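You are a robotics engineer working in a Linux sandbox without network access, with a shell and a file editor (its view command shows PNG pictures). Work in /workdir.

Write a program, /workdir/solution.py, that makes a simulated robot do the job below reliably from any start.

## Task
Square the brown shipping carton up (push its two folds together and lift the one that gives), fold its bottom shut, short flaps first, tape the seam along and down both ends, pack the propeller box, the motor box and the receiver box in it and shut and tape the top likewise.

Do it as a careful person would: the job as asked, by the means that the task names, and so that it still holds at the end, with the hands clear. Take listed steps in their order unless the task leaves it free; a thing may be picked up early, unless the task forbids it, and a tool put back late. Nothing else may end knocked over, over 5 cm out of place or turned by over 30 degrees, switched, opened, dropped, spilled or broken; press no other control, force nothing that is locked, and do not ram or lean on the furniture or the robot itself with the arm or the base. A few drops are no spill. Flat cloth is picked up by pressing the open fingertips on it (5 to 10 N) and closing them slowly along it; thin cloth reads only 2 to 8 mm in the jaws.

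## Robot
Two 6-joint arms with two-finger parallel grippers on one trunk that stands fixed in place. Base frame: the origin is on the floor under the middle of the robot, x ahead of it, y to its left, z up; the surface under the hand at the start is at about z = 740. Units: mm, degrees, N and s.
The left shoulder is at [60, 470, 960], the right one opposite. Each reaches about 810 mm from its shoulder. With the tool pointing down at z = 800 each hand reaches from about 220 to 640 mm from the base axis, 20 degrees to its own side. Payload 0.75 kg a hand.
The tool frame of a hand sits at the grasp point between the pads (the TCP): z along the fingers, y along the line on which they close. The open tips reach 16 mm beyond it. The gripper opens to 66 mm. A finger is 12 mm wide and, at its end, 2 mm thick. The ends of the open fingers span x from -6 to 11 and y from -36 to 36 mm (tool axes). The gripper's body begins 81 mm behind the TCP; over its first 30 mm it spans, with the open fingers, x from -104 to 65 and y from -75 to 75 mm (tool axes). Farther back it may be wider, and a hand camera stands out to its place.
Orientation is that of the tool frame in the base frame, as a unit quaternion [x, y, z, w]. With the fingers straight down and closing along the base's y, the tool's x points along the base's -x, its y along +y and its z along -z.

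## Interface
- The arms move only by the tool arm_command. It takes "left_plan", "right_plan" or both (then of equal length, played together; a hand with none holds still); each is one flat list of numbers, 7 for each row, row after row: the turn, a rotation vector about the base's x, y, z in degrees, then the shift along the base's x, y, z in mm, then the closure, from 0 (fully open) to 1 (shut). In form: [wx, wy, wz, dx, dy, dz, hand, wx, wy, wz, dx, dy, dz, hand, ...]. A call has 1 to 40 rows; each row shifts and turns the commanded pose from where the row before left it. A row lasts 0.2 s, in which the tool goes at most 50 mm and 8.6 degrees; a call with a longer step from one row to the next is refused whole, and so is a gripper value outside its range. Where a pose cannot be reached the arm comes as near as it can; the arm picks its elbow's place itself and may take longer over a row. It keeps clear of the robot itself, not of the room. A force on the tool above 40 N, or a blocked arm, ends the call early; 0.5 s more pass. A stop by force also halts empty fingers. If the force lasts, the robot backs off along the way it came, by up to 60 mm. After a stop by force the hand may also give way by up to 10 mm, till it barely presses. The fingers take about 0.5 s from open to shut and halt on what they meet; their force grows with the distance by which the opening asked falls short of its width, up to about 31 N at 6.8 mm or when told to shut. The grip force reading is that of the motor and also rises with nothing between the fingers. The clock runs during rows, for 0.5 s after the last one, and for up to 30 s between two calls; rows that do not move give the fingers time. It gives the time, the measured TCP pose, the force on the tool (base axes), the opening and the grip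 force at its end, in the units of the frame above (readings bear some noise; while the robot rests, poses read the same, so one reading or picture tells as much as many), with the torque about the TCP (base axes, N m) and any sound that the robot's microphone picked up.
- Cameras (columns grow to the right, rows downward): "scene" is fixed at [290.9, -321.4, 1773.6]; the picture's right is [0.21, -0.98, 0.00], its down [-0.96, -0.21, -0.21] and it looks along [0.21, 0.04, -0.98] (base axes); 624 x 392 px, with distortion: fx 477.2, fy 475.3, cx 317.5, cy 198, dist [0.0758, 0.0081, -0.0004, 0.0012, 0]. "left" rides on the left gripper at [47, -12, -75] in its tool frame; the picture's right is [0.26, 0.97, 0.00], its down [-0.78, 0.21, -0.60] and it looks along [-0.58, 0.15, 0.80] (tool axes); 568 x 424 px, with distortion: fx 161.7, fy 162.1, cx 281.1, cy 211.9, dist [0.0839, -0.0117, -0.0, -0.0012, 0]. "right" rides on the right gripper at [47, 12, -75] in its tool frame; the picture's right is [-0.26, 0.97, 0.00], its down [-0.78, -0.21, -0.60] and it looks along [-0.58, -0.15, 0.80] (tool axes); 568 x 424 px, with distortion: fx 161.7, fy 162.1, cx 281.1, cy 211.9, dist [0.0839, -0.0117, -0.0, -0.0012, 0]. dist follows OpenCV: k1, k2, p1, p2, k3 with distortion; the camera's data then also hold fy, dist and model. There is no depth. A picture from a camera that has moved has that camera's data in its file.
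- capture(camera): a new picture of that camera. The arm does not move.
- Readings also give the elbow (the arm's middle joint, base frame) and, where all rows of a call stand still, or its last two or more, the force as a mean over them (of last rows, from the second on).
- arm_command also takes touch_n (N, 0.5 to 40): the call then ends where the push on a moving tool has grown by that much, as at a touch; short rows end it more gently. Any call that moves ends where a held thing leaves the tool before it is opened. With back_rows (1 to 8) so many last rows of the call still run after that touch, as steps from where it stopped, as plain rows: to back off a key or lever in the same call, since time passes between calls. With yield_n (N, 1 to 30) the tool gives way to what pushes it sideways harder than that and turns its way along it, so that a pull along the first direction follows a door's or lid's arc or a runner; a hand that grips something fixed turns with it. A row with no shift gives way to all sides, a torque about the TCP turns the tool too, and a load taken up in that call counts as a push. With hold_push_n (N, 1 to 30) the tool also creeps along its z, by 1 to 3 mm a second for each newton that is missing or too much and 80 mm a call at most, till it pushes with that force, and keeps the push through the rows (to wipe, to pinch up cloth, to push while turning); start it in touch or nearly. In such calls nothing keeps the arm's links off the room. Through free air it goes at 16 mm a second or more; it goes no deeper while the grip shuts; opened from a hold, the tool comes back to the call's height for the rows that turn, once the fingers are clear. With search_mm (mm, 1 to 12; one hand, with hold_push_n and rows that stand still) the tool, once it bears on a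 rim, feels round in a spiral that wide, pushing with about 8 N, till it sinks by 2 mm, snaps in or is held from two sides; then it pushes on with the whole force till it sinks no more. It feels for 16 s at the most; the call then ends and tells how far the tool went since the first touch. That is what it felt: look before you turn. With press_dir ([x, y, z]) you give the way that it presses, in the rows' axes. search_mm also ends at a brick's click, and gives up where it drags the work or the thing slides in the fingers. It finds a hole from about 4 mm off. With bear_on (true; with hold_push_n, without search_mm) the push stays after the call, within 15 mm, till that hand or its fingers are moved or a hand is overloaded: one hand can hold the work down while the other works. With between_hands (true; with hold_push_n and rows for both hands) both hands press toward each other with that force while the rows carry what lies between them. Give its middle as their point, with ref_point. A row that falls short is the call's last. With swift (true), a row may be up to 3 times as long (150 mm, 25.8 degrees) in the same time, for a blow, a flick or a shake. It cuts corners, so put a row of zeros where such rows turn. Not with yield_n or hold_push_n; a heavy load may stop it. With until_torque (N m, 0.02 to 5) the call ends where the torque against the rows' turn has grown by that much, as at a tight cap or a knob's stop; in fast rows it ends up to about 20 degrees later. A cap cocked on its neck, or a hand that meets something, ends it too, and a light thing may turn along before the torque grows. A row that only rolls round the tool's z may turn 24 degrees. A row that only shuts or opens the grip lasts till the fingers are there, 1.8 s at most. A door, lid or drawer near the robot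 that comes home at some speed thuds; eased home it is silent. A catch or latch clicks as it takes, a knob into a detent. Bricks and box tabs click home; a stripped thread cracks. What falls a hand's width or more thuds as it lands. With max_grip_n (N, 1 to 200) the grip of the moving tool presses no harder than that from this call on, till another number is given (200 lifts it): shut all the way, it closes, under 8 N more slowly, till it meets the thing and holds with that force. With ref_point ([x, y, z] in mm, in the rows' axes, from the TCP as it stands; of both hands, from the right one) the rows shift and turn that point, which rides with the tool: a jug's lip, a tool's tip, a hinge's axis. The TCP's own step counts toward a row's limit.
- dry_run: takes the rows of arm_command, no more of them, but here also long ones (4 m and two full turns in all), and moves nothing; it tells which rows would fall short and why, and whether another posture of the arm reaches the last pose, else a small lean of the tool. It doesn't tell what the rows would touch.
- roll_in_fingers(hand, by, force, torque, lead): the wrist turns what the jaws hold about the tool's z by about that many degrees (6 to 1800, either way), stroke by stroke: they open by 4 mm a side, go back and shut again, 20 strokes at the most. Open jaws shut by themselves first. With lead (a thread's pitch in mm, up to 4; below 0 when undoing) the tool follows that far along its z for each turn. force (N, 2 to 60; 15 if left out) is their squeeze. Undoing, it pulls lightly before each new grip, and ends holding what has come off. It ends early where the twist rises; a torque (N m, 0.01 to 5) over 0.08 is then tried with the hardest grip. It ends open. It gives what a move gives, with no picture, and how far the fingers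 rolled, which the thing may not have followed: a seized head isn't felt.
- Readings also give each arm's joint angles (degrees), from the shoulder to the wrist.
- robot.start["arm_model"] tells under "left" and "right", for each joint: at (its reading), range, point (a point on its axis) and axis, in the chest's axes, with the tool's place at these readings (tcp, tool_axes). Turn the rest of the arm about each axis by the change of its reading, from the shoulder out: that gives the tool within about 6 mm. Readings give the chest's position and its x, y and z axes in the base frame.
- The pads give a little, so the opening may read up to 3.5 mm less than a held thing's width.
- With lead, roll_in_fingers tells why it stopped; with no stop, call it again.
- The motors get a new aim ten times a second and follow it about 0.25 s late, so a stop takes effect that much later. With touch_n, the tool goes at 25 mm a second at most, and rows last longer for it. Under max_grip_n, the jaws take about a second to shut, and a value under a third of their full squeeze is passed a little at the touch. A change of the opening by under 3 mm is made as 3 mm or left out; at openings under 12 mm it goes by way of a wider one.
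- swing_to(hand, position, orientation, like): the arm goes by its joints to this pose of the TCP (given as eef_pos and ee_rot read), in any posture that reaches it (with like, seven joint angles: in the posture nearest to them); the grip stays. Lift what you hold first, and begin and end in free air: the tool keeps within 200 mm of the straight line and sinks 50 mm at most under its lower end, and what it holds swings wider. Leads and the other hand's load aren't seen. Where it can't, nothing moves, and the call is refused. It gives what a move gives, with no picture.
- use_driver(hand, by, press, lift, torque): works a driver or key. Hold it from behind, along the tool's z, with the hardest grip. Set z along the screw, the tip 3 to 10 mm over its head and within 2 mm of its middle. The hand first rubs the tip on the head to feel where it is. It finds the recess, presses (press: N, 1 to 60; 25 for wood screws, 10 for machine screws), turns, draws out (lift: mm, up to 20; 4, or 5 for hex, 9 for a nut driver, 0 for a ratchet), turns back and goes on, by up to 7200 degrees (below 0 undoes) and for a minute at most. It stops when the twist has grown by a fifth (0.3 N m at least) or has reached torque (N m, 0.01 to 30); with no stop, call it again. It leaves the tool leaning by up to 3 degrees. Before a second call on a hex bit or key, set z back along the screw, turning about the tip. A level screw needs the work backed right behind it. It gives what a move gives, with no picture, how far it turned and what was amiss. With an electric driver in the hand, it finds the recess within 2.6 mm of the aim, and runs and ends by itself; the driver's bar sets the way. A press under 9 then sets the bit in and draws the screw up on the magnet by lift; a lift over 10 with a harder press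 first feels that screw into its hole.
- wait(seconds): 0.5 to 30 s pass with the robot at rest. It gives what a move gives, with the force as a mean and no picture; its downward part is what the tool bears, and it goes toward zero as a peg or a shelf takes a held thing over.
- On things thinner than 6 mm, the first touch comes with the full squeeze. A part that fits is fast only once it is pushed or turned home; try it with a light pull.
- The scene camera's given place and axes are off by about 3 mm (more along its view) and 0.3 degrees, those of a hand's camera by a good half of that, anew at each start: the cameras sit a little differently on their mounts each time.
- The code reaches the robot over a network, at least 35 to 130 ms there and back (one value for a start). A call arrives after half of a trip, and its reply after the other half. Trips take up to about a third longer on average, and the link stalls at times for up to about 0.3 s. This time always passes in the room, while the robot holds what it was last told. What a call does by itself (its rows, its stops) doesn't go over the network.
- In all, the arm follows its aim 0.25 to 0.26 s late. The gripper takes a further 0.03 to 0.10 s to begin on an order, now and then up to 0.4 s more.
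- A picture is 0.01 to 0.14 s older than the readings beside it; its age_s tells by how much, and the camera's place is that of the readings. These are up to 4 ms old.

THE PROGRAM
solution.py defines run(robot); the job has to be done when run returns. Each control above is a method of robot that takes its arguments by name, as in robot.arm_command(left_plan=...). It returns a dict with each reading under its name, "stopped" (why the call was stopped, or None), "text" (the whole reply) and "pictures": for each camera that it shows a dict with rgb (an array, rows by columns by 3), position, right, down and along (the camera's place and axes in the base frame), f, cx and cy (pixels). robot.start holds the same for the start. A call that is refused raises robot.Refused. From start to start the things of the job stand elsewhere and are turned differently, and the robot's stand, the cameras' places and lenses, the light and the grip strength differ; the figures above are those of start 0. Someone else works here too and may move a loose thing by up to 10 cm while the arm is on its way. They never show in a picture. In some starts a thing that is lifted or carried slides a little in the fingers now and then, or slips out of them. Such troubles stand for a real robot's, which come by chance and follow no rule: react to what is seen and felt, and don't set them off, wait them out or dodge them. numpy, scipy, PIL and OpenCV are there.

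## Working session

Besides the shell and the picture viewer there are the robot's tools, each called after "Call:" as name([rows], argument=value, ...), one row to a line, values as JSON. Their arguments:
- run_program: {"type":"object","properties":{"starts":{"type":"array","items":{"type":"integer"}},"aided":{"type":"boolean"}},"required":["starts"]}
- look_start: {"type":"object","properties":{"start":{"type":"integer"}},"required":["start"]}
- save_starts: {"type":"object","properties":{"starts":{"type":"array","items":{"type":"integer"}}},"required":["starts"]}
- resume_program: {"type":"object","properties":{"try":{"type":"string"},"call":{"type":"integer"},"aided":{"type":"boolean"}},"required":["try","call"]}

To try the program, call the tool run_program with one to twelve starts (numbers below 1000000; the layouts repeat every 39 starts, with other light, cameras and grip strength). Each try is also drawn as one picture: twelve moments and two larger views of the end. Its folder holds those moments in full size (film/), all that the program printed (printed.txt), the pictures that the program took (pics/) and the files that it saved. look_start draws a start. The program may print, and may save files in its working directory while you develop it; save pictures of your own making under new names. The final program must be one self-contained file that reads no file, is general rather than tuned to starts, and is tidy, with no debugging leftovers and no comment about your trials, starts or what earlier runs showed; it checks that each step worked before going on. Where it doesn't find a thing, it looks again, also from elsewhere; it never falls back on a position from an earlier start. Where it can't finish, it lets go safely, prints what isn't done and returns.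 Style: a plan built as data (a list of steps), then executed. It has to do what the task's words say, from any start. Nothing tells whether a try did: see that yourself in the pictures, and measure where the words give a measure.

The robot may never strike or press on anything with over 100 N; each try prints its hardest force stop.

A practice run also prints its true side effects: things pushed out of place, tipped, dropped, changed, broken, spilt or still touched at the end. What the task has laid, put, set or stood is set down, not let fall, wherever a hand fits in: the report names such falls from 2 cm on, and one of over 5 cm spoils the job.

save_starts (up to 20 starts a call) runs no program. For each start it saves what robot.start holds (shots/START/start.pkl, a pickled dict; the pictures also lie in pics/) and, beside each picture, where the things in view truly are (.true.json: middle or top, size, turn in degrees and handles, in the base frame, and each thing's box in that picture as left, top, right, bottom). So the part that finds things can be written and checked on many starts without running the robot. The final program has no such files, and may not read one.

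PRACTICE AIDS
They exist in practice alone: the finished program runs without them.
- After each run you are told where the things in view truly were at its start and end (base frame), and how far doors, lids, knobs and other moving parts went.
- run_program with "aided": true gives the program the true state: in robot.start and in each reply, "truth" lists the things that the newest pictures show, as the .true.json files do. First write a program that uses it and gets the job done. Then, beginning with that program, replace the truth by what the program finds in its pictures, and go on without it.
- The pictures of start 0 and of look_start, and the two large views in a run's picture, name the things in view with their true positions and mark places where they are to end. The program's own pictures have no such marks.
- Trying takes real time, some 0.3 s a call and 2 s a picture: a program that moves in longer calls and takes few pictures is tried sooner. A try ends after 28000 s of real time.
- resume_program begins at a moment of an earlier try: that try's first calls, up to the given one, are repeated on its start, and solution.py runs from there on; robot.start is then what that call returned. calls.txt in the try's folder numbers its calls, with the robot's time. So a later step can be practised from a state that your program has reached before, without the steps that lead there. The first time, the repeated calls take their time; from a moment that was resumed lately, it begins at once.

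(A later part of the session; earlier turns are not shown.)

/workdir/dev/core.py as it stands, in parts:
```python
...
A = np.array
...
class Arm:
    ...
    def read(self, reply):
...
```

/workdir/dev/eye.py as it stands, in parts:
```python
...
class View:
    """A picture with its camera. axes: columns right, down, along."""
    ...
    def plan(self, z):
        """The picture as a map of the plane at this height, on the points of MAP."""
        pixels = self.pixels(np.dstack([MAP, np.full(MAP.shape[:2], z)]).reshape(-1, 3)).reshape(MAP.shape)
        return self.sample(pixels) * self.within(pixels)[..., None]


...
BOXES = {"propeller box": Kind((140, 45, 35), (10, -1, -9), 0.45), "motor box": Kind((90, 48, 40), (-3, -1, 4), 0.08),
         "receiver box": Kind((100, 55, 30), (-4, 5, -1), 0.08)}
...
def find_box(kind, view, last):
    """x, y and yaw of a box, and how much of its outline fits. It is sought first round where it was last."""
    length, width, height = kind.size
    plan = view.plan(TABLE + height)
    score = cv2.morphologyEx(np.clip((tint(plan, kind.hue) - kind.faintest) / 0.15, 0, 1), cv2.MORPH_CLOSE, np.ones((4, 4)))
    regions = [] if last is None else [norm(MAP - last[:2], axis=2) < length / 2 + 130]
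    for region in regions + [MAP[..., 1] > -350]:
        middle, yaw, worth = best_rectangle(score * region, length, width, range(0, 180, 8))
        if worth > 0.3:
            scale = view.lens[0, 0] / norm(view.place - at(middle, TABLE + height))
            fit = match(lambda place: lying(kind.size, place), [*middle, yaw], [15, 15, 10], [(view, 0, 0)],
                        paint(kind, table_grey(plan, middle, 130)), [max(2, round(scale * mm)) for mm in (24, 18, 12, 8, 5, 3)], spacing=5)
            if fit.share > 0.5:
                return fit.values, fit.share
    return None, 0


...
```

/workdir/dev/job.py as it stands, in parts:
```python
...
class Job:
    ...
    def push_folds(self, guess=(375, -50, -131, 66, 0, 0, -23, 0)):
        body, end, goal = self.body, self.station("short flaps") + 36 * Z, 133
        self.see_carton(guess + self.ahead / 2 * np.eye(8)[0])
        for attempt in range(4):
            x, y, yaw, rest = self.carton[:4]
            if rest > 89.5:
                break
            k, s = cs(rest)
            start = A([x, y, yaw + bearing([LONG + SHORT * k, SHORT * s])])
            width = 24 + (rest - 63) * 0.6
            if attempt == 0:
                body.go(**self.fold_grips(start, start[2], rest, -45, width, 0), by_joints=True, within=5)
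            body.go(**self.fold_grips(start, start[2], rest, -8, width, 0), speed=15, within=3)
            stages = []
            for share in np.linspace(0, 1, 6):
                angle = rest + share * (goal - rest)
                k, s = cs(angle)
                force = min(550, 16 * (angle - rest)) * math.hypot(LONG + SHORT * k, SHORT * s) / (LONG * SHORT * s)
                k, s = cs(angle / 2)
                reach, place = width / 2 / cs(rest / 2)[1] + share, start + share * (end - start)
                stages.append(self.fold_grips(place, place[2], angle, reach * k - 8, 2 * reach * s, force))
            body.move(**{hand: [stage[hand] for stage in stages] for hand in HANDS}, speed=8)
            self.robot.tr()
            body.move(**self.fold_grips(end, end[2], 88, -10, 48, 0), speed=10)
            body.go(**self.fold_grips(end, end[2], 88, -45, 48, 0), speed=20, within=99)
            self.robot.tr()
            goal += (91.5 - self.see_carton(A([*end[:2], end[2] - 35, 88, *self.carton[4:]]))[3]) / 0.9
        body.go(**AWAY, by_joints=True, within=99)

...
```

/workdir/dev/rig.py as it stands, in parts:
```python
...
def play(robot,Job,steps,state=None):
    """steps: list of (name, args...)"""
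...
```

Call:
run_program(starts=[14,31,9,12], aided=true)

```text
start 14: the program ran to its end; ended at 576 s after 327 calls; force stops 0; side effects: none; picture: runs/076_start14/film.png
truly, at the start (base frame, mm): propeller box middle [340.0, 45.0, 757.0], turned -94.0 degrees; brown shipping carton inside top [366.0, -201.0, 828.0], turned -105.0 degrees; motor box middle [250.0, 88.0, 760.0], turned 174.0 degrees; receiver box middle [457.0, 116.0, 755.0], turned 125.0 degrees; brown shipping carton back top flap middle [454.0, -401.0, 752.0], turned to 0.0 degrees (shut 90.0, open 0.0); brown shipping carton back wall middle [363.0, -376.0, 752.0], turned to 178.0 degrees (shut 90.0, open 0.0); brown shipping carton front top flap middle [499.0, -238.0, 742.0], turned to 0.0 degrees (shut 90.0, open 0.0); brown shipping carton left top flap middle [505.0, -203.0, 749.0], turned to 0.0 degrees (shut 90.0, open 0.0); brown shipping carton left wall middle [418.0, -179.0, 749.0], turned to 2.0 degrees (shut 90.0, open 0.0); leaflet middle [714.0, -290.0, 873.0], turned -90.0 degrees; brown shipping carton back bottom flap middle [273.0, -352.0, 752.0], turned to 0.0 degrees (shut 90.0, open 0.0); brown shipping carton front bottom flap middle [318.0, -188.0, 742.0], turned to 0.0 degrees (shut 90.0, open 0.0); brown shipping carton left bottom flap middle [331.0, -155.0, 749.0], turned to 0.0 degrees (shut 90.0, open 0.0); red tape gun middle [354.0, -646.0, 769.0], turned 10.0 degrees
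truly, at the end (base frame, mm): brown shipping carton middle [381.0, 90.0, 792.0], turned 0.0 degrees; propeller box middle [417.0, 292.0, 757.0], turned 0.0 degrees; brown shipping carton inside top [381.0, 3.0, 748.0], turned 0.0 degrees; motor box middle [282.0, 294.0, 760.0], turned 0.0 degrees; receiver box middle [407.0, 31.0, 761.0], turned 90.0 degrees; red tape gun middle [359.0, -647.0, 769.0], turned 12.0 degrees; brown shipping carton front top flap middle [381.0, 112.0, 880.0], turned to -30.4 degrees (shut 90.0, open 0.0); brown shipping carton back top flap middle [386.0, -106.0, 880.0], turned to -30.3 degrees (shut 90.0, open 0.0)
truly, parts that move: brown shipping carton back top flap turns from 90 (shut) to 0 (open) degrees: 0 at the start, -62.3 to 4.2 on the way, -30.3 at the end; brown shipping carton back wall turns from 90 (shut) to 0 (open) degrees: 178 at the start, 45.7 to 178 on the way, 92.1 at the end; brown shipping carton front top flap turns from 90 (shut) to 0 (open) degrees: 0 at the start, -62.2 to 1.5 on the way, -30.4 at the end; brown shipping carton left top flap turns from 90 (shut) to 0 (open) degrees: 0 at the start, -1.2 to 0 on the way, -0.9 at the end; brown shipping carton left wall turns from 90 (shut) to 0 (open) degrees: 2 at the start, 2 to 134.3 on the way, 87.9 at the end; brown shipping carton back bottom flap turns from 90 (shut) to 0 (open) degrees: 0 at the start, -61.6 to 90.4 on the way, 90 at the end; brown shipping carton front bottom flap turns from 90 (shut) to 0 (open) degrees: 0 at the start, -7.4 to 90.4 on the way, 90.3 at the end; brown shipping carton left bottom flap turns from 90 (shut) to 0 (open) degrees: 0 at the start, -1.3 to 158.6 on the way, 90 at the end

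start 31: the program ran to its end; ended at 190 s after 123 calls; force stops 0; side effects: none; picture: runs/076_start31/film.png
truly, at the start (base frame, mm): brown shipping carton middle [416.0, -46.0, 742.0], turned -87.0 degrees; propeller box middle [431.0, 207.0, 757.0], turned -108.0 degrees; brown shipping carton inside top [371.0, -48.0, 828.0], turned -87.0 degrees; motor box middle [327.0, 258.0, 760.0], turned 94.0 degrees; receiver box middle [642.0, 177.0, 755.0], turned 137.0 degrees; brown shipping carton left bottom flap middle [324.0, -15.0, 749.0], turned to 0.0 degrees (shut 90.0, open 0.0); brown shipping carton front bottom flap middle [322.0, -50.0, 742.0], turned to 0.0 degrees (shut 90.0, open 0.0); brown shipping carton left wall middle [414.0, -11.0, 749.0], turned to 2.0 degrees (shut 90.0, open 0.0); brown shipping carton back bottom flap middle [330.0, -220.0, 752.0], turned to 0.0 degrees (shut 90.0, open 0.0); brown shipping carton left top flap middle [504.0, -6.0, 749.0], turned to 0.0 degrees (shut 90.0, open 0.0); brown shipping carton back wall middle [424.0, -215.0, 752.0], turned to 178.0 degrees (shut 90.0, open 0.0); brown shipping carton front top flap middle [510.0, -41.0, 742.0], turned to 0.0 degrees (shut 90.0, open 0.0); brown shipping carton back top flap middle [518.0, -211.0, 752.0], turned to 0.0 degrees (shut 90.0, open 0.0)
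truly, at the end (base frame, mm): brown shipping carton middle [295.0, 86.0, 876.0], turned -140.0 degrees; propeller box middle [436.0, 290.0, 757.0], turned 0.0 degrees; brown shipping carton inside top [351.0, 20.0, 921.0], turned -140.0 degrees; motor box middle [307.0, 291.0, 760.0], turned -180.0 degrees; receiver box middle [572.0, 286.0, 755.0], turned 179.0 degrees; brown shipping carton front bottom flap middle [295.0, 86.0, 970.0], turned to 0.1 degrees (shut 90.0, open 0.0); red tape gun middle [443.0, -466.0, 769.0], turned 22.0 degrees; brown shipping carton right bottom flap middle [263.0, -55.0, 966.0], turned to 0.0 degrees (shut 90.0, open 0.0); brown shipping carton left bottom flap middle [450.0, 104.0, 966.0], turned to -1.3 degrees (shut 90.0, open 0.0); brown shipping carton right wall middle [264.0, -55.0, 876.0], turned to 94.6 degrees (shut 90.0, open 0.0); brown shipping carton left wall middle [449.0, 103.0, 876.0], turned to 94.6 degrees (shut 90.0, open 0.0); brown shipping carton back bottom flap middle [429.0, -51.0, 967.0], turned to -23.5 degrees (shut 90.0, open 0.0); brown shipping carton front top flap middle [295.0, 86.0, 783.0], turned to 0.0 degrees (shut 90.0, open 0.0)
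truly, parts that move: brown shipping carton left bottom flap turns from 90 (shut) to 0 (open) degrees: 0 at the start, -1.3 to 0 on the way, -1.3 at the end; brown shipping carton front bottom flap turns from 90 (shut) to 0 (open) degrees: 0 at the start, -7.9 to 0.9 on the way, 0.1 at the end; brown shipping carton left wall turns from 90 (shut) to 0 (open) degrees: 2 at the start, 2 to 135 on the way, 94.6 at the end; brown shipping carton back bottom flap turns from 90 (shut) to 0 (open) degrees: 0 at the start, -63 to 0 on the way, -23.5 at the end; brown shipping carton left top flap turns from 90 (shut) to 0 (open) degrees: 0 at the start, -1.3 to 0 on the way, -1 at the end; brown shipping carton back wall turns from 90 (shut) to 0 (open) degrees: 178 at the start, 45 to 178 on the way, 85.4 at the end; brown shipping carton front top flap turns from 90 (shut) to 0 (open) degrees: 0 at the start, 0 to 1.5 on the way, 0 at the end; brown shipping carton back top flap turns from 90 (shut) to 0 (open) degrees: 0 at the start, -1.3 to 2.8 on the way, 0.7 at the end

start 9: the program ran to its end; ended at 548 s after 314 calls; force stops 0; side effects: none; picture: runs/076_start9/film.png
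truly, at the start (base frame, mm): brown shipping carton middle [385.0, -105.0, 742.0], turned -90.0 degrees; propeller box middle [475.0, 112.0, 757.0], turned -89.0 degrees; brown shipping carton inside top [340.0, -105.0, 828.0], turned -90.0 degrees; motor box middle [356.0, 182.0, 760.0], turned 141.0 degrees; receiver box middle [572.0, 143.0, 755.0], turned 165.0 degrees; brown shipping carton back wall middle [385.0, -275.0, 752.0], turned to 178.0 degrees (shut 90.0, open 0.0); brown shipping carton back bottom flap middle [291.0, -275.0, 752.0], turned to 0.0 degrees (shut 90.0, open 0.0); brown shipping carton back top flap middle [479.0, -275.0, 752.0], turned to 0.0 degrees (shut 90.0, open 0.0); brown shipping carton front bottom flap middle [291.0, -105.0, 742.0], turned to 0.0 degrees (shut 90.0, open 0.0); brown shipping carton left wall middle [385.0, -70.0, 749.0], turned to 2.0 degrees (shut 90.0, open 0.0); brown shipping carton left bottom flap middle [295.0, -70.0, 749.0], turned to 0.0 degrees (shut 90.0, open 0.0); brown shipping carton front top flap middle [479.0, -105.0, 742.0], turned to 0.0 degrees (shut 90.0, open 0.0); brown shipping carton left top flap middle [475.0, -70.0, 749.0], turned to 0.0 degrees (shut 90.0, open 0.0); red tape gun middle [404.0, -546.0, 769.0], turned 10.0 degrees; leaflet middle [764.0, -190.0, 873.0], turned -90.0 degrees
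truly, at the end (base frame, mm): brown shipping carton middle [377.0, 89.0, 792.0], turned 0.0 degrees; propeller box middle [412.0, 288.0, 757.0], turned 1.0 degrees; brown shipping carton inside top [378.0, 3.0, 748.0], turned 0.0 degrees; motor box middle [279.0, 289.0, 760.0], turned -179.0 degrees; receiver box middle [405.0, 27.0, 761.0], turned 92.0 degrees; red tape gun middle [410.0, -543.0, 769.0], turned 11.0 degrees; brown shipping carton front top flap middle [377.0, 112.0, 880.0], turned to -32.1 degrees (shut 90.0, open 0.0); brown shipping carton back top flap middle [384.0, -107.0, 880.0], turned to -31.3 degrees (shut 90.0, open 0.0)
truly, parts that move: brown shipping carton back wall turns from 90 (shut) to 0 (open) degrees: 178 at the start, 45 to 178 on the way, 92 at the end; brown shipping carton back bottom flap turns from 90 (shut) to 0 (open) degrees: 0 at the start, -61.9 to 90.4 on the way, 90 at the end; brown shipping carton back top flap turns from 90 (shut) to 0 (open) degrees: 0 at the start, -63.7 to 3.3 on the way, -31.3 at the end; brown shipping carton front bottom flap turns from 90 (shut) to 0 (open) degrees: 0 at the start, -7.4 to 90.4 on the way, 90.2 at the end; brown shipping carton left wall turns from 90 (shut) to 0 (open) degrees: 2 at the start, 2 to 135 on the way, 88 at the end; brown shipping carton left bottom flap turns from 90 (shut) to 0 (open) degrees: 0 at the start, -1.4 to 157.9 on the way, 90 at the end; brown shipping carton front top flap turns from 90 (shut) to 0 (open) degrees: 0 at the start, -65.4 to 1.5 on the way, -32.1 at the end; brown shipping carton left top flap turns from 90 (shut) to 0 (open) degrees: 0 at the start, -1.3 to 0 on the way, -0.9 at the end

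start 12: the program ran to its end; ended at 562 s after 318 calls; force stops 0; side effects: none; picture: runs/076_start12/film.png
truly, at the start (base frame, mm): brown shipping carton middle [294.0, -168.0, 742.0], turned -80.0 degrees; propeller box middle [337.0, 178.0, 757.0], turned -175.0 degrees; brown shipping carton inside top [250.0, -176.0, 828.0], turned -80.0 degrees; motor box middle [315.0, 19.0, 760.0], turned -15.0 degrees; receiver box middle [489.0, 26.0, 755.0], turned 166.0 degrees; brown shipping carton back top flap middle [417.0, -318.0, 752.0], turned to 0.0 degrees (shut 90.0, open 0.0); brown shipping carton back wall middle [325.0, -335.0, 752.0], turned to 178.0 degrees (shut 90.0, open 0.0); brown shipping carton front top flap middle [386.0, -151.0, 742.0], turned to 0.0 degrees (shut 90.0, open 0.0); leaflet middle [688.0, -273.0, 873.0], turned -94.0 degrees; brown shipping carton back bottom flap middle [232.0, -352.0, 752.0], turned to 0.0 degrees (shut 90.0, open 0.0); brown shipping carton left top flap middle [376.0, -117.0, 749.0], turned to 0.0 degrees (shut 90.0, open 0.0); brown shipping carton left wall middle [287.0, -133.0, 749.0], turned to 2.0 degrees (shut 90.0, open 0.0); red tape gun middle [448.0, -584.0, 769.0], turned -2.0 degrees; brown shipping carton left bottom flap middle [199.0, -150.0, 749.0], turned to 0.0 degrees (shut 90.0, open 0.0); brown shipping carton front bottom flap middle [202.0, -185.0, 742.0], turned to 0.0 degrees (shut 90.0, open 0.0)
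truly, at the end (base frame, mm): brown shipping carton middle [374.0, 88.0, 792.0], turned 0.0 degrees; propeller box middle [300.0, 292.0, 757.0], turned 0.0 degrees; brown shipping carton inside top [374.0, 1.0, 748.0], turned 0.0 degrees; motor box middle [432.0, 290.0, 760.0], turned 0.0 degrees; receiver box middle [400.0, 23.0, 761.0], turned 90.0 degrees; brown shipping carton front top flap middle [374.0, 111.0, 880.0], turned to -31.6 degrees (shut 90.0, open 0.0); brown shipping carton front bottom flap middle [374.0, 45.0, 742.0], turned to 90.3 degrees (shut 90.0, open 0.0); brown shipping carton left wall middle [255.0, 1.0, 792.0], turned to 87.7 degrees (shut 90.0, open 0.0); brown shipping carton left top flap middle [254.0, 1.0, 882.0], turned to -0.9 degrees (shut 90.0, open 0.0); brown shipping carton left bottom flap middle [298.0, 3.0, 746.0], turned to 90.0 degrees (shut 90.0, open 0.0); brown shipping carton right bottom flap middle [456.0, 0.0, 746.0], turned to 90.0 degrees (shut 90.0, open 0.0); brown shipping carton back bottom flap middle [380.0, -42.0, 742.0], turned to 90.0 degrees (shut 90.0, open 0.0); brown shipping carton right wall middle [499.0, 1.0, 792.0], turned to 87.7 degrees (shut 90.0, open 0.0); brown shipping carton right top flap middle [498.0, 1.0, 882.0], turned to 0.6 degrees (shut 90.0, open 0.0); red tape gun middle [456.0, -583.0, 769.0], turned 0.0 degrees; brown shipping carton back wall middle [380.0, -86.0, 792.0], turned to 92.3 degrees (shut 90.0, open 0.0)
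truly, parts that move: brown shipping carton back top flap turns from 90 (shut) to 0 (open) degrees: 0 at the start, -64 to 5 on the way, -31.5 at the end; brown shipping carton back wall turns from 90 (shut) to 0 (open) degrees: 178 at the start, 45 to 178 on the way, 92.3 at the end; brown shipping carton front top flap turns from 90 (shut) to 0 (open) degrees: 0 at the start, -64.4 to 1.5 on the way, -31.6 at the end; brown shipping carton back bottom flap turns from 90 (shut) to 0 (open) degrees: 0 at the start, -60.3 to 90.4 on the way, 90 at the end; brown shipping carton left top flap turns from 90 (shut) to 0 (open) degrees: 0 at the start, -1.2 to 0 on the way, -0.9 at the end; brown shipping carton left wall turns from 90 (shut) to 0 (open) degrees: 2 at the start, 2 to 135 on the way, 87.7 at the end; brown shipping carton left bottom flap turns from 90 (shut) to 0 (open) degrees: 0 at the start, -1.3 to 159.1 on the way, 90 at the end; brown shipping carton front bottom flap turns from 90 (shut) to 0 (open) degrees: 0 at the start, -7.5 to 90.4 on the way, 90.3 at the end
```

```bash
cd /workdir; for s in 14 9 12; do awk '/== pack/{f=1} f' runs/076_start$s/log.txt | cut -c1-170 | grep -v route | tail -24; echo; done; tail -28 runs/076_start31/log.txt | cut -c1-190
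```

```text
   box propeller box [412.9 288.4   0. ] 1.0 [[417.0, 292.0, 757.0], 0.0]
[316 553s]  L p[367 288 833] e[1 0 -4] r[0 0 0] F[-7 4 2] w66
   box propeller box [354.5 288.2  -0. ] 0.51 [[417.0, 292.0, 757.0], 0.0]
[318 554s]  L p[309 289 835] e[1 1 -2] r[0 0 0] F[8 -4 -3] w66
   box propeller box None 0 [[417.0, 292.0, 757.0], 0.0]
[320 561s]  L p[237 441 1052] e[-3 1 2] r[0 0 0] F[4 -2 3] w66
   box propeller box [412.9 288.3   0. ] 1.0 [[417.0, 292.0, 757.0], 0.0]
[322 568s]  L p[367 289 834] e[0 0 -3] r[0 0 0] F[-4 2 2] w66
   box propeller box [353.3 288.5   0.2] 0.54 [[417.0, 292.0, 757.0], 0.0]
[324 569s]  L p[308 288 835] e[1 0 -2] r[0 0 0] F[7 -4 -4] w66
   box propeller box None 0 [[417.0, 292.0, 757.0], 0.0]
[326 576s]  L p[238 440 1053] e[-2 0 3] r[0 0 0] F[4 -2 2] w66
   box propeller box [413.  288.4   0. ] 1.0 [[417.0, 292.0, 757.0], 0.0]
Traceback (most recent call last):
  File "/workdir/dev/rig.py", line 94, in play
    try: getattr(job,st[0])(*st[1:]) if isinstance(st[0],str) else st[0](job,*st[1:])
         ~~~~~~~~~~~~~~~~~~^^^^^^^^^
  File "/workdir/dev/job.py", line 407, in pack
    self.pick(name, [grip])
    ~~~~~~~~~^^^^^^^^^^^^^^
  File "/workdir/dev/job.py", line 356, in pick
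    raise Trouble(f"the left hand finds no grip on the {name}")
core.Trouble: the left hand finds no grip on the propeller box


   box propeller box [414.8 288.4   0.6] 0.91 [[412.0, 288.0, 757.0], 1.0]
[303 525s]  L p[368 289 834] e[0 1 -3] r[0 1 0] F[-7 4 3] w66
   box propeller box [360.  288.1   0. ] 0.52 [[412.0, 288.0, 757.0], 1.0]
[305 526s]  L p[313 288 833] e[-1 -1 -4] r[0 1 0] F[8 -4 -3] w66
   box propeller box None 0 [[412.0, 288.0, 757.0], 1.0]
[307 533s]  L p[237 442 1052] e[-3 2 2] r[0 -1 0] F[6 -1 2] w66
   box propeller box [414.7 288.4   0.6] 0.91 [[412.0, 288.0, 757.0], 1.0]
[309 540s]  L p[370 288 833] e[1 1 -4] r[0 0 0] F[-6 4 3] w66
   box propeller box [360.  287.8   0.6] 0.52 [[412.0, 288.0, 757.0], 1.0]
[311 541s]  L p[314 287 835] e[0 -1 -2] r[0 1 0] F[8 -3 -3] w66
   box propeller box None 0 [[412.0, 288.0, 757.0], 1.0]
[313 548s]  L p[236 440 1051] e[-4 0 1] r[0 -1 0] F[3 -1 2] w66
   box propeller box [414.7 288.4   0.7] 0.91 [[412.0, 288.0, 757.0], 1.0]
Traceback (most recent call last):
  File "/workdir/dev/rig.py", line 94, in play
    try: getattr(job,st[0])(*st[1:]) if isinstance(st[0],str) else st[0](job,*st[1:])
         ~~~~~~~~~~~~~~~~~~^^^^^^^^^
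  File "/workdir/dev/job.py", line 407, in pack
    self.pick(name, [grip])
    ~~~~~~~~~^^^^^^^^^^^^^^
  File "/workdir/dev/job.py", line 356, in pick
    raise Trouble(f"the left hand finds no grip on the {name}")
core.Trouble: the left hand finds no grip on the propeller box


   box propeller box [302.1 289.5  -0. ] 0.97 [[300.0, 292.0, 757.0], 0.0]
[307 533s]  L p[255 289 834] e[-1 -1 -3] r[0 0 0] F[-3 3 2] w66
   box propeller box [248.  291.2   0.4] 0.51 [[300.0, 292.0, 757.0], 0.0]
[309 534s]  L p[200 292 836] e[-2 1 -1] r[0 0 0] F[6 -3 -5] w66
   box propeller box None 0 [[300.0, 292.0, 757.0], 0.0]
[311 541s]  L p[239 440 1053] e[-1 0 3] r[0 -1 0] F[1 0 -4] w66
   box propeller box [302.  289.5  -0. ] 0.97 [[300.0, 292.0, 757.0], 0.0]
[313 548s]  L p[256 289 835] e[0 0 -2] r[0 0 0] F[-3 2 2] w66
   box propeller box None 0 [[300.0, 292.0, 757.0], 0.0]
[315 555s]  L p[239 441 1050] e[-1 1 0] r[0 -1 0] F[5 -1 2] w66
   box propeller box [302.  289.5  -0. ] 0.97 [[300.0, 292.0, 757.0], 0.0]
[317 562s]  L p[257 289 834] e[1 -1 -3] r[1 0 0] F[-1 2 2] w66
   box propeller box [248.  291.3   0.3] 0.52 [[300.0, 292.0, 757.0], 0.0]
Traceback (most recent call last):
  File "/workdir/dev/rig.py", line 94, in play
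    try: getattr(job,st[0])(*st[1:]) if isinstance(st[0],str) else st[0](job,*st[1:])
         ~~~~~~~~~~~~~~~~~~^^^^^^^^^
  File "/workdir/dev/job.py", line 407, in pack
    self.pick(name, [grip])
    ~~~~~~~~~^^^^^^^^^^^^^^
  File "/workdir/dev/job.py", line 356, in pick
    raise Trouble(f"the left hand finds no grip on the {name}")
core.Trouble: the left hand finds no grip on the propeller box


[109 167s]  L p[415 145 883] e[0 0 -1] r[0 0 0] F[-6 3 3] w25 R p[338 -241 883] e[1 0 -1] r[0 0 0] F[-6 -2 4] w25
[110 173s]  L p[358 130 882] e[2 1 -1] r[0 0 0] F[8 0 -7] w44 R p[351 -71 884] e[3 -2 0] r[0 0 0] F[-6 -6 2] w44
    truth [272.0, 51.0, 876.0] -144.0 90 BBF=-24 BW=48 LW=132 RW=132
[112 175s]  L p[365 204 884] e[2 0 0] r[0 0 0] F[-6 0 4] w48 R p[341 -142 882] e[0 1 -2] r[0 0 0] F[8 4 -6] w48
[113 176s]  L p[362 239 882] e[1 1 -2] r[0 0 0] F[6 -2 -6] w48 R p[344 -178 883] e[0 0 -1] r[0 0 0] F[7 2 -6] w48
    truth [284.0, 88.0, 876.0] -130.0 90 BBF=-24 BW=92 LW=88 RW=88
   carton [ 351.5   31.3 -130.1   88.1    0.7   -1.1  -23.5   -0.2] 0.93
[116 177s]  L p[364 203 884] e[0 1 0] r[0 0 0] F[-5 2 3] w39 R p[341 -140 884] e[2 0 0] r[0 0 0] F[-6 -3 4] w39
[117 181s]  L p[357 124 883] e[2 1 -1] r[0 0 0] F[7 -1 -6] w52 R p[352 -64 883] e[4 -1 -1] r[0 0 -1] F[-6 -7 2] w55
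    truth [277.0, 54.0, 876.0] -149.0 90 BBF=-24 BW=45 LW=135 RW=135
[119 184s]  L p[364 203 884] e[1 0 0] r[0 0 0] F[-4 1 3] w48 R p[340 -143 882] e[-1 1 -2] r[0 0 0] F[7 4 -6] w48
[120 185s]  L p[361 237 884] e[1 -1 1] r[0 0 0] F[5 -2 -6] w48 R p[342 -177 882] e[-2 2 -2] r[0 0 0] F[8 4 -6] w48
    truth [295.0, 86.0, 876.0] -140.0 90 BBF=-24 BW=85 LW=95 RW=95
   carton [ 358.7   26.  -139.5   94.4    0.9   -1.1  -23.9   -0.1] 0.92
[123 190s]  L p[238 439 1051] e[-2 -1 1] r[0 0 0] F[1 0 -4] w48 R p[237 -440 1052] e[-3 0 2] r[0 0 0] F[2 1 -4] w48
   saved 123
== fold_short
~~~~~~~~~~~^^^^^^^^^
  File "/workdir/dev/job.py", line 571, in fold_short
    self.travel(**{hand: (way[0][0] + 32 * Z, way[0][1], way[0][2]) for hand, way in ways.items()})
    ~~~~~~~~~~~^^^^^^^^^^^^^^^^^^^^^^^^^^^^^^^^^^^^^^^^^^^^^^^^^^^^^^^^^^^^^^^^^^^^^^^^^^^^^^^^^^^^
  File "/workdir/dev/job.py", line 234, in travel
    way = route(hand, body[hand].aim, body[hand].solve(p, R, None), self.loads[hand], solids); print('   route', hand, len(way))
                                      ~~~~~~~~~~~~~~~~^^^^^^^^^^^^
  File "/workdir/dev/core.py", line 159, in solve
    raise Trouble(f"the {self.hand} hand cannot reach {p.round()}")
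core.Trouble: the left hand cannot reach [ 479.  124. 1039.]
```

```bash
cd /workdir; for s in 14 9 12; do awk '/== push_folds/{f=1} /== slide/{f=0} f' runs/076_start$s/log.txt | grep -E "truth|carton|==" | cut -c1-120; awk '/== pack/{f=1} /== pack prop/{f=0} f' runs/076_start$s/log.txt | cut -c1-130 | grep -v route | tail -12;  done; ls runs/076_start9/pics | tail -24 | head -12
```

```text
== push_folds
   carton [ 376.8  -47.2 -128.7   64.7    0.7   -1.   -23.1   -0.5] 0.95
    truth [273.0, 53.0, 876.0] -145.0 90 BBF=-23 BW=48 LW=132 RW=132
    truth [290.0, 92.0, 876.0] -130.0 90 BBF=-23 BW=92 LW=88 RW=88
   carton [ 350.1   32.3 -130.5   88.8    0.1   -0.8  -22.9    1. ] 0.92
    truth [275.0, 53.0, 876.0] -147.0 90 BBF=-23 BW=46 LW=134 RW=134
    truth [288.0, 89.0, 876.0] -133.0 90 BBF=-23 BW=87 LW=93 RW=93
   carton [ 350.    32.5 -132.8   93.2    0.3   -0.7  -23.3   -0.3] 0.9
== fold_short
    truth [291.0, 94.0, 876.0] -132.0 90 BBF=-23 LBF=159 RBF=158 BW=91 LW=89 RW=89
    truth [291.0, 94.0, 876.0] -132.0 90 LBF=93 RBF=93 LW=89 RW=89
   carton [ 350.    32.7 -132.1   89.9   -0.    97.7  -22.9   90. ] 0.86
[294 501s]  L p[575 290 823] e[-3 -1 -9] r[0 1 0] F[1 -1 -7] w53
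[295 506s]  L p[389 -11 965] e[-1 -2 -2] r[0 0 0] F[-1 0 1] w53
[296 509s]  L p[405 -4 810] e[0 1 -2] r[0 0 0] F[2 -2 3] w53
[297 510s]  L p[408 -6 814] e[3 -1 2] r[0 0 0] F[5 -4 0] w53
[298 511s]  L p[404 -4 809] e[0 1 -3] r[0 0 0] F[7 -9 -2] w53
[299 513s]  L p[403 -3 768] e[-1 2 -1] r[1 0 0] F[-2 2 4] w53
[300 515s]  L p[403 -3 768] e[-1 2 -1] r[0 0 0] F[1 -1 3] w66
[301 516s]  L p[403 -3 831] e[-1 2 -8] r[1 0 0] F[1 0 -6] w66
[302 518s]  L p[390 -6 962] e[1 3 -5] r[1 0 0] F[1 -2 -4] w66
    truth [381.0, 90.0, 792.0] 0.0 90 BBF=90 fBF=90 LBF=90 RBF=90 BTF=-30 fTF=-30 BW=92 LW=88 RW=88
    {'name': 'receiver box', 'centre': [407.0, 31.0, 761.0], 'size': [100.0, 55.0, 30.0], 'yaw': 90.0, 'tilt': 5, 'foot_top_z': [7
   saved 303
== push_folds
   carton [ 379.5  -42.9 -128.4   64.6   -0.8   -1.2  -23.9    0.1] 0.9
    truth [270.0, 46.0, 876.0] -142.0 90 BBF=-23 BW=49 LW=131 RW=131
    truth [285.0, 87.0, 876.0] -129.0 90 BBF=-23 BW=92 LW=88 RW=88
   carton [ 350.5   32.  -129.7   87.5    0.8   -1.4  -23.5   -0.2] 0.95
    truth [275.0, 45.0, 876.0] -147.0 90 BBF=-23 BW=45 LW=135 RW=135
    truth [283.0, 83.0, 876.0] -132.0 90 BBF=-23 BW=87 LW=93 RW=93
   carton [ 351.6   31.2 -131.8   92.7    0.9   -1.4  -23.5   -0.3] 0.9
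== fold_short
    truth [288.0, 88.0, 876.0] -131.0 90 BBF=-23 LBF=158 RBF=160 BW=91 LW=89 RW=89
    truth [288.0, 88.0, 876.0] -131.0 90 LBF=92 RBF=94 LW=89 RW=89
   carton [ 352.2   32.5 -130.9   88.9    0.6   99.7  -23.4   86.3] 0.98
[278 460s]  L p[575 290 761] e[-1 1 -1] r[0 0 0] F[-4 2 2] w66
[279 461s]  L p[577 290 762] e[1 1 0] r[0 0 0] F[-6 2 3] w53
[280 462s]  L p[576 290 828] e[0 0 -4] r[0 0 0] F[1 1 -7] w53
[281 467s]  L p[392 -6 966] e[0 0 -1] r[0 0 0] F[0 0 3] w53
[282 470s]  L p[408 -1 812] e[1 1 0] r[0 0 0] F[-3 3 2] w53
[283 472s]  L p[408 -3 769] e[1 -1 0] r[0 0 0] F[-3 5 6] w53
[284 474s]  L p[409 -4 767] e[2 -2 -2] r[0 0 0] F[2 -3 4] w66
[285 475s]  L p[407 -4 834] e[1 -2 -5] r[0 0 0] F[0 0 -5] w66
[286 477s]  L p[394 -7 962] e[2 -1 -5] r[0 0 0] F[0 -1 -5] w66
    truth [377.0, 89.0, 792.0] 0.0 90 BBF=90 fBF=90 LBF=90 RBF=90 BTF=-31 fTF=-32 BW=92 LW=88 RW=88
    {'name': 'receiver box', 'centre': [405.0, 27.0, 761.0], 'size': [100.0, 55.0, 30.0], 'yaw': 92.0, 'tilt': 5, 'foot_top_z': [7
   saved 287
== push_folds
   carton [ 380.1  -42.9 -128.    64.3   -2.4   -1.2  -22.9   -0.1] 0.98
    truth [270.0, 45.0, 876.0] -142.0 90 BBF=-23 BW=48 LW=132 RW=132
    truth [280.0, 87.0, 876.0] -129.0 90 BBF=-23 BW=91 LW=89 RW=89
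   carton [ 347.7   31.5 -128.6   88.5    0.    -0.9  -22.8    0.1] 0.95
    truth [274.0, 47.0, 876.0] -146.0 90 BBF=-23 BW=45 LW=135 RW=135
    truth [283.0, 84.0, 876.0] -133.0 90 BBF=-23 BW=87 LW=93 RW=93
   carton [ 350.5   29.5 -132.9   93.1    0.1   -0.8  -22.8   -0.1] 0.97
== fold_short
    truth [287.0, 87.0, 876.0] -132.0 90 BBF=-23 LBF=159 RBF=159 BW=91 LW=89 RW=89
    truth [287.0, 87.0, 876.0] -132.0 90 BBF=-23 LBF=93 RBF=94 LW=89 RW=89
   carton [ 349.7   27.3 -131.6   88.9   -0.1   96.8  -23.    90. ] 0.86
[284 480s]  L p[611 288 764] e[2 -1 2] r[0 -1 0] F[-11 4 2] w53
[285 482s]  L p[609 290 826] e[0 0 -6] r[0 0 0] F[2 -2 -6] w53
[286 486s]  L p[388 -11 968] e[-1 -2 1] r[0 0 0] F[-12 14 -5] w53
[287 489s]  L p[403 -3 812] e[-1 2 0] r[0 0 0] F[1 -1 3] w53
[288 490s]  L p[405 -5 813] e[2 0 1] r[0 0 0] F[0 2 2] w53
[289 492s]  L p[404 -5 770] e[0 0 1] r[0 0 0] F[-1 2 5] w53
[290 494s]  L p[403 -5 768] e[0 0 -1] r[0 0 0] F[-1 0 3] w66
[291 495s]  L p[405 -5 834] e[1 0 -5] r[0 0 0] F[1 -2 -6] w66
[292 497s]  L p[392 -10 961] e[3 -1 -6] r[0 0 1] F[1 -2 -4] w66
    truth [374.0, 88.0, 792.0] 0.0 90 BBF=90 fBF=90 LBF=90 RBF=90 BTF=-32 fTF=-32 BW=92 LW=88 RW=88
    {'name': 'receiver box', 'centre': [400.0, 23.0, 761.0], 'size': [100.0, 55.0, 30.0], 'yaw': 90.0, 'tilt': 5, 'foot_top_z': [7
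   saved 293
324_scene.json
324_scene.png
326_left.json
326_left.png
328_left.json
328_left.png
330_scene.json
330_scene.png
332_left.json
332_left.png
334_scene.json
334_scene.png
```

View /workdir/runs/076_start9/pics/326_left.png

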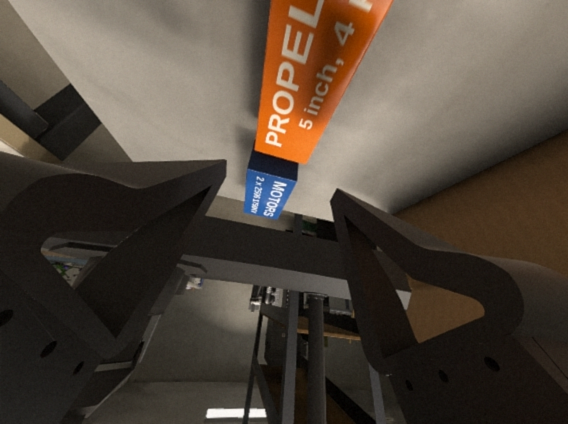

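```bash
cd /workdir; python3 - <<'E'
s=open('dev/eye.py').read()
a='''    regions = [] if last is None'''
s=s.replace(a,'''    score += 0.3 * (plan.max(2) == 0)
'''+a)
open('dev/eye.py','w').write(s)
s=open('dev/job.py').read()
s=s.replace('''+ 36 * Z, 133''','''+ 36 * Z, 137''')
open('dev/job.py','w').write(s)
E
cat > /tmp/t1.py <<'E'
import sys,json; sys.path.insert(0,'/workdir/dev')
from rig import *; from job import *
from PIL import Image
def load(p):
    d=json.load(open(p+'.json')); d['rgb']=np.array(Image.open(p+'.png').convert('RGB')); return View(d)
if __name__=='__main__':
  for p,l in (('runs/076_start9/pics/326_left',[414,288,0]),('runs/076_start9/pics/328_left',[414,288,0])):
    print(find_box(BOXES['propeller box'],load(p),A(l,float)))
E
python3 /tmp/t1.py
cat > solution.py <<'E'
import sys; sys.path.insert(0,'/workdir/dev')
from tp import *
S,T="short flaps","seam"
steps=[('pack','propeller box'),('pack','motor box'),(away,'left'),('slide',S),'fold_short',('slide',T),'fold_long','take_gun','tape','return_gun',(away,'left')]
def run(robot):
    play(robot,Job,steps,'076_start9/287.pkl')
E
```

```text
(array([412.9, 283.1, 176.5]), np.float64(0.8372093023255814))
(None, 0)
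```

Call:
resume_program(try="076_start9", call=287, aided=true)

```text
start 9: the program ran to its end; ended at 745 s after 165 calls; force stops 0; side effects: none; picture: runs/077_start9/film.png
truly, at the start (base frame, mm): brown shipping carton middle [385.0, -105.0, 742.0], turned -90.0 degrees; propeller box middle [475.0, 112.0, 757.0], turned -89.0 degrees; brown shipping carton inside top [340.0, -105.0, 828.0], turned -90.0 degrees; motor box middle [356.0, 182.0, 760.0], turned 141.0 degrees; receiver box middle [572.0, 143.0, 755.0], turned 165.0 degrees; brown shipping carton back wall middle [385.0, -275.0, 752.0], turned to 178.0 degrees (shut 90.0, open 0.0); brown shipping carton back bottom flap middle [291.0, -275.0, 752.0], turned to 0.0 degrees (shut 90.0, open 0.0); brown shipping carton back top flap middle [479.0, -275.0, 752.0], turned to 0.0 degrees (shut 90.0, open 0.0); brown shipping carton front bottom flap middle [291.0, -105.0, 742.0], turned to 0.0 degrees (shut 90.0, open 0.0); brown shipping carton left wall middle [385.0, -70.0, 749.0], turned to 2.0 degrees (shut 90.0, open 0.0); brown shipping carton left bottom flap middle [295.0, -70.0, 749.0], turned to 0.0 degrees (shut 90.0, open 0.0); brown shipping carton front top flap middle [479.0, -105.0, 742.0], turned to 0.0 degrees (shut 90.0, open 0.0); brown shipping carton left top flap middle [475.0, -70.0, 749.0], turned to 0.0 degrees (shut 90.0, open 0.0); red tape gun middle [404.0, -546.0, 769.0], turned 10.0 degrees; leaflet middle [764.0, -190.0, 873.0], turned -90.0 degrees
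truly, at the end (base frame, mm): brown shipping carton middle [391.0, -23.0, 792.0], turned -19.0 degrees; red tape gun middle [414.0, -540.0, 769.0], turned 13.0 degrees; brown shipping carton back wall middle [340.0, -189.0, 792.0], turned to 92.0 degrees (shut 90.0, open 0.0); brown shipping carton back top flap middle [354.0, -148.0, 843.0], turned to 90.2 degrees (shut 90.0, open 0.0); brown shipping carton right top flap middle [439.0, -133.0, 837.0], turned to 93.2 degrees (shut 90.0, open 0.0); brown shipping carton left top flap middle [291.0, -79.0, 836.0], turned to 93.8 degrees (shut 90.0, open 0.0)
truly, parts that move: brown shipping carton back wall turns from 90 (shut) to 0 (open) degrees: 178 at the start, 45 to 178 on the way, 92 at the end; brown shipping carton back bottom flap turns from 90 (shut) to 0 (open) degrees: 0 at the start, -61.9 to 90.4 on the way, 90 at the end; brown shipping carton back top flap turns from 90 (shut) to 0 (open) degrees: 0 at the start, -63.7 to 90.4 on the way, 90.2 at the end; brown shipping carton front bottom flap turns from 90 (shut) to 0 (open) degrees: 0 at the start, -7.4 to 90.4 on the way, 90 at the end; brown shipping carton left wall turns from 90 (shut) to 0 (open) degrees: 2 at the start, 2 to 135 on the way, 88 at the end; brown shipping carton left bottom flap turns from 90 (shut) to 0 (open) degrees: 0 at the start, -1.4 to 157.9 on the way, 89.8 at the end; brown shipping carton front top flap turns from 90 (shut) to 0 (open) degrees: 0 at the start, -65.4 to 90.4 on the way, 90.4 at the end; brown shipping carton left top flap turns from 90 (shut) to 0 (open) degrees: 0 at the start, -1.3 to 159.7 on the way, 93.8 at the end
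```

View /workdir/runs/077_start9/film.png

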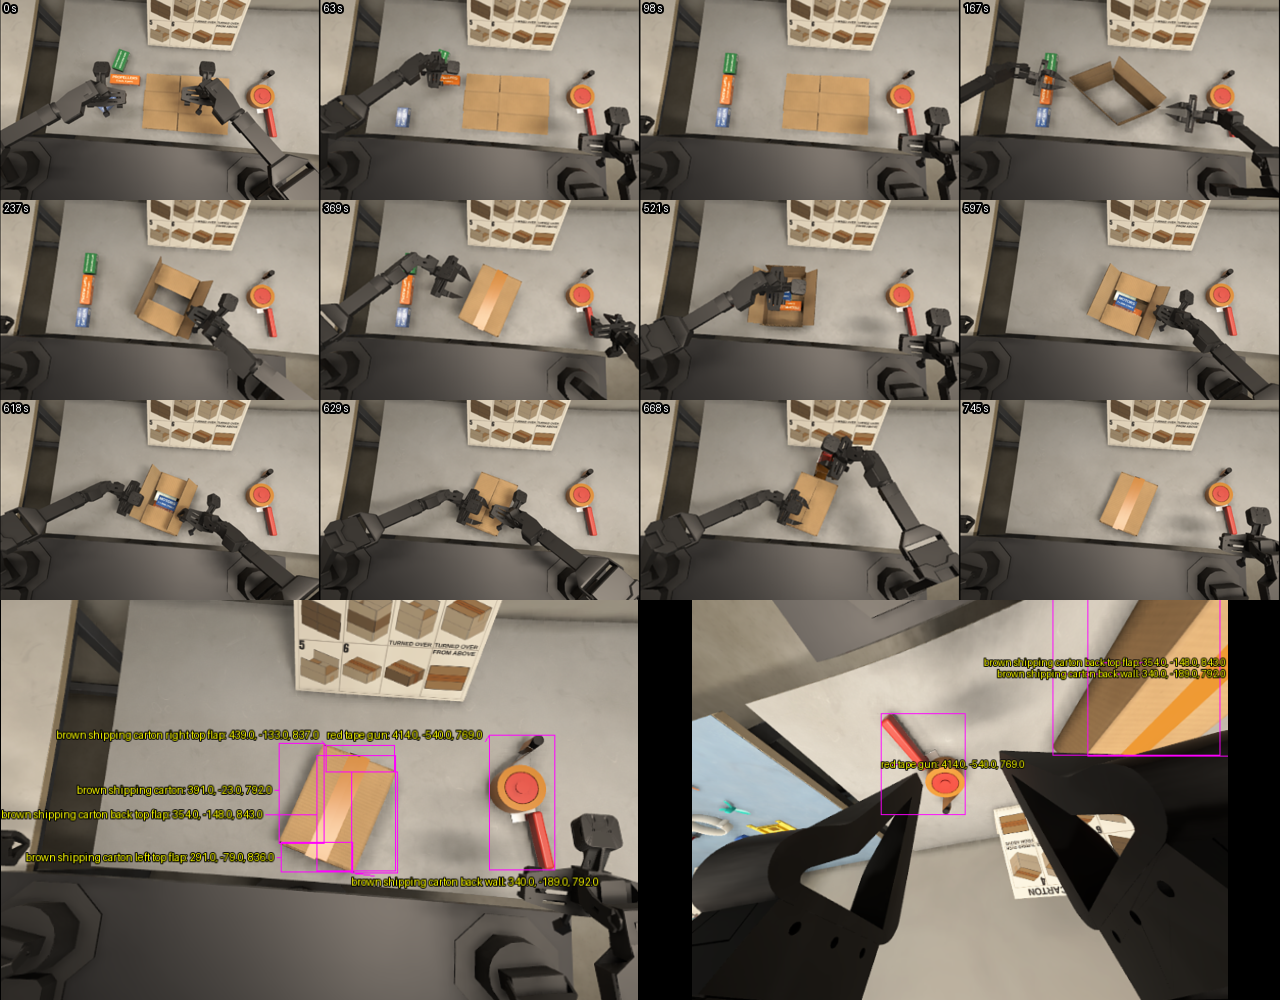

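```bash
cd /workdir; grep -E "truth|carton|==|name|snap|ro \[|Trouble" runs/077_start9/log.txt | grep -v saved | cut -c1-150; tail -5 runs/077_start9/printed.txt
```

```text
== pack propeller box
    truth BBF=90 fBF=90 LBF=90 RBF=90 BTF=-31 fTF=-32 BW=92 LW=88 RW=88
    {'name': 'propeller box', 'centre': [355.0, -1.0, 764.0], 'size': [140.0, 45.0, 35.0], 'yaw': 91.0, 'tilt': 3, 'foot_top_z': [745.0, 783.0]}
== pack motor box
    truth [377.0, 89.0, 792.0] 0.0 90 BBF=90 fBF=90 LBF=90 RBF=90 BTF=-31 fTF=-32 BW=92 LW=88 RW=88
    {'name': 'motor box', 'centre': [379.0, 12.0, 799.0], 'size': [90.0, 48.0, 40.0], 'yaw': -90.0, 'tilt': 6, 'foot_top_z': [776.0, 821.0]}
== away left
== slide short flaps
    truth [291.0, 84.0, 792.0] 47.0 90 BBF=90 fBF=90 LBF=90 RBF=90 BTF=-32 fTF=-32 BW=92 LW=88 RW=88
   carton [ 356.5   29.  -133.3   92.   -30.9    6.2  -32.3    0.8] 0.95
    truth [291.0, 84.0, 792.0] 47.0 90 fTF=-32
== fold_short
    truth [292.0, 86.0, 792.0] 46.0 90 BBF=90 fBF=90 LBF=90 RBF=90 BTF=-31 fTF=-32 LTF=160 RTF=158 BW=92 LW=88 RW=88
    truth [292.0, 86.0, 792.0] 46.0 90 fTF=-32
   carton [ 356.2   29.5 -134.5   91.9  -30.6   90.   -32.2   90. ] 0.95
== slide seam
    truth [392.0, -21.0, 792.0] -19.0 90 BBF=90 fBF=90 LBF=90 RBF=90 BTF=-32 fTF=-32 LTF=94 RTF=93 BW=92 LW=88 RW=88
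   carton [ 368.1 -101.  -199.5   92.   -29.4   90.   -32.1   90. ] 0.89
    truth [392.0, -21.0, 792.0] -19.0 90 BBF=90 BTF=-31 LTF=94 RTF=93 BW=92
== fold_long
    truth [391.0, -22.0, 792.0] -19.0 90 BBF=90 fBF=90 LBF=90 RBF=90 BTF=37 fTF=-26 LTF=94 RTF=93 BW=92 LW=88 RW=88
    truth [391.0, -22.0, 792.0] -19.0 90 BBF=90 fBF=90 LBF=90 RBF=90 BTF=90 fTF=-26 LTF=94 RTF=93 BW=92 LW=88 RW=88
    truth [391.0, -22.0, 792.0] -19.0 90 BBF=90 fBF=90 LBF=90 RBF=90 BTF=90 fTF=29 LTF=94 RTF=93 BW=92 LW=88 RW=88
    truth [391.0, -23.0, 792.0] -19.0 90 BBF=90 fBF=90 LBF=90 RBF=90 BTF=90 fTF=60 LTF=94 RTF=93 BW=92 LW=88 RW=88
    truth [391.0, -23.0, 792.0] -19.0 90 BBF=90 fBF=90 LBF=90 RBF=90 BTF=90 fTF=88 LTF=94 RTF=93 BW=92 LW=88 RW=88
   carton [ 367.9 -103.2 -199.5   91.9   90.    90.    90.    90. ] 0.69
    truth [391.0, -23.0, 792.0] -19.0 90 BBF=90 fBF=90 LBF=90 RBF=90 BTF=90 fTF=88 LTF=94 RTF=93 BW=92 LW=88 RW=88
== take_gun
      ro [-379  329  149] slip [ 1  1 -5  0  1 -2] 0.47 true [ 383 -509  144] psi -94 cant 57
== tape
      ro [-157   -0  -58] slip [ 2 -0 -4 -1  1 -2] 0.37 true [ 156 -171  -57] psi 91 cant 0
      ro [-138   -4  -62] slip [ 3  1 -6 -0  1 -4] 0.38 true [ 139 -170  -63] psi 86 cant -0
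[398 668s] snap, rip R p[514 -141 998] e[-3 5 0] r[0 -1 2] F[8 1 -11] w23
      ro [-138   -1  -41] slip [ 3  1 -6 -0  1 -5] 0.40 true [ 138 -170  -42] psi 85 cant 0
      ro [-137   -1  -22] slip [ 3  2 -6 -0  1 -6] 0.43 true [ 139 -171  -24] psi 81 cant -0
      ro [-137    0   -7] slip [ 3  2 -7 -0  1 -6] 0.42 true [ 138 -172   -9] psi 76 cant -0
      ro [-130   -2   10] slip [ 4  2 -7  0  1 -6] 0.43 true [ 132 -170    7] psi 69 cant 0
      ro [-98  -4  18] slip [ 2  1 -6 -0  1 -2] 0.38 true [  98 -167   14] psi 68 cant -1
      ro [-97   2  15] slip [ 3  1 -6  0  2 -1] 0.38 true [ 100 -171   12] psi 61 cant -1
      ro [-99   2  14] slip [-1  1 -4 -0  2 -3] 0.37 true [  97 -175   12] psi 60 cant -0
      ro [-89   6  15] slip [ 2  1 -5  0  2 -2] 0.37 true [  90 -175   12] psi 62 cant -1
      ro [-84  -1  15] slip [-0  1 -4 -0  3 -4] 0.37 true [  82 -172   12] psi 51 cant 1
      ro [-50  -2  16] slip [ 1  1 -4 -0  2 -6] 0.38 true [  50 -169   12] psi 41 cant -0
      ro [-14  -1  16] slip [-0  2 -4 -1  2 -8] 0.43 true [  15 -172   12] psi 37 cant -0
      ro [24  1 15] slip [ 0  2 -4 -1  2 -8] 0.43 true [ -24 -174   11] psi 37 cant 1
      ro [61  2 15] slip [ 0  2 -4 -1  2 -8] 0.40 true [ -60 -174   13] psi 35 cant 1
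      ro [95  1 15] slip [ 0  2 -4 -1  2 -8] 0.43 true [ -93 -174   13] psi 35 cant 1
      ro [119   1  15] slip [ 1  2 -4 -1  2 -8] 0.40 true [-121 -174   12] psi 34 cant 1
      ro [161  -0 -14] slip [-1  1 -4 -1  2 -1] 0.35 true [-160 -171  -16] psi 43 cant -1
      ro [148  -2  -4] slip [-0  1 -5 -1  2 -1] 0.33 true [-145 -170   -6] psi 33 cant -2
      ro [135   0 -15] slip [-0  0 -5 -1  2 -0] 0.32 true [-132 -172  -18] psi 33 cant -2
      ro [135  -1 -39] slip [-0  0 -5 -1  2  2] 0.32 true [-133 -169  -42] psi 35 cant -2
[437 703s] snap, rip, snap, rip R p[108 1 915] e[8 0 3] r[2 1 -3] F[-4 2 0] w23
      ro [134   2 -64] slip [-2 -1 -3 -1  2  4] 0.32 true [-135 -173  -68] psi 36 cant -2
[439 705s] snap R p[139 -10 948] e[8 0 3] r[2 0 -3] F[-6 10 -9] w23
      ro [134  -0 -60] slip [-2 -2 -3 -2  3  5] 0.27 true [-133 -171  -61] psi 48 cant -2
    truth [391.0, -23.0, 792.0] -19.0 90 BTF=90 fTF=90 LTF=94 RTF=93 BW=92 LW=88 RW=88
== return_gun
    truth [391.0, -23.0, 792.0] -19.0 90 BTF=90 fTF=90 LTF=94 RTF=93 BW=92 LW=88 RW=88
    {'name': 'red tape gun', 'centre': [414.0, -540.0, 769.0], 'size': [307.0, 125.0, 58.0], 'yaw': 13.0, 'tilt': 0, 'foot_top_z': [740.0, 798.0], 'ha
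== away left
```

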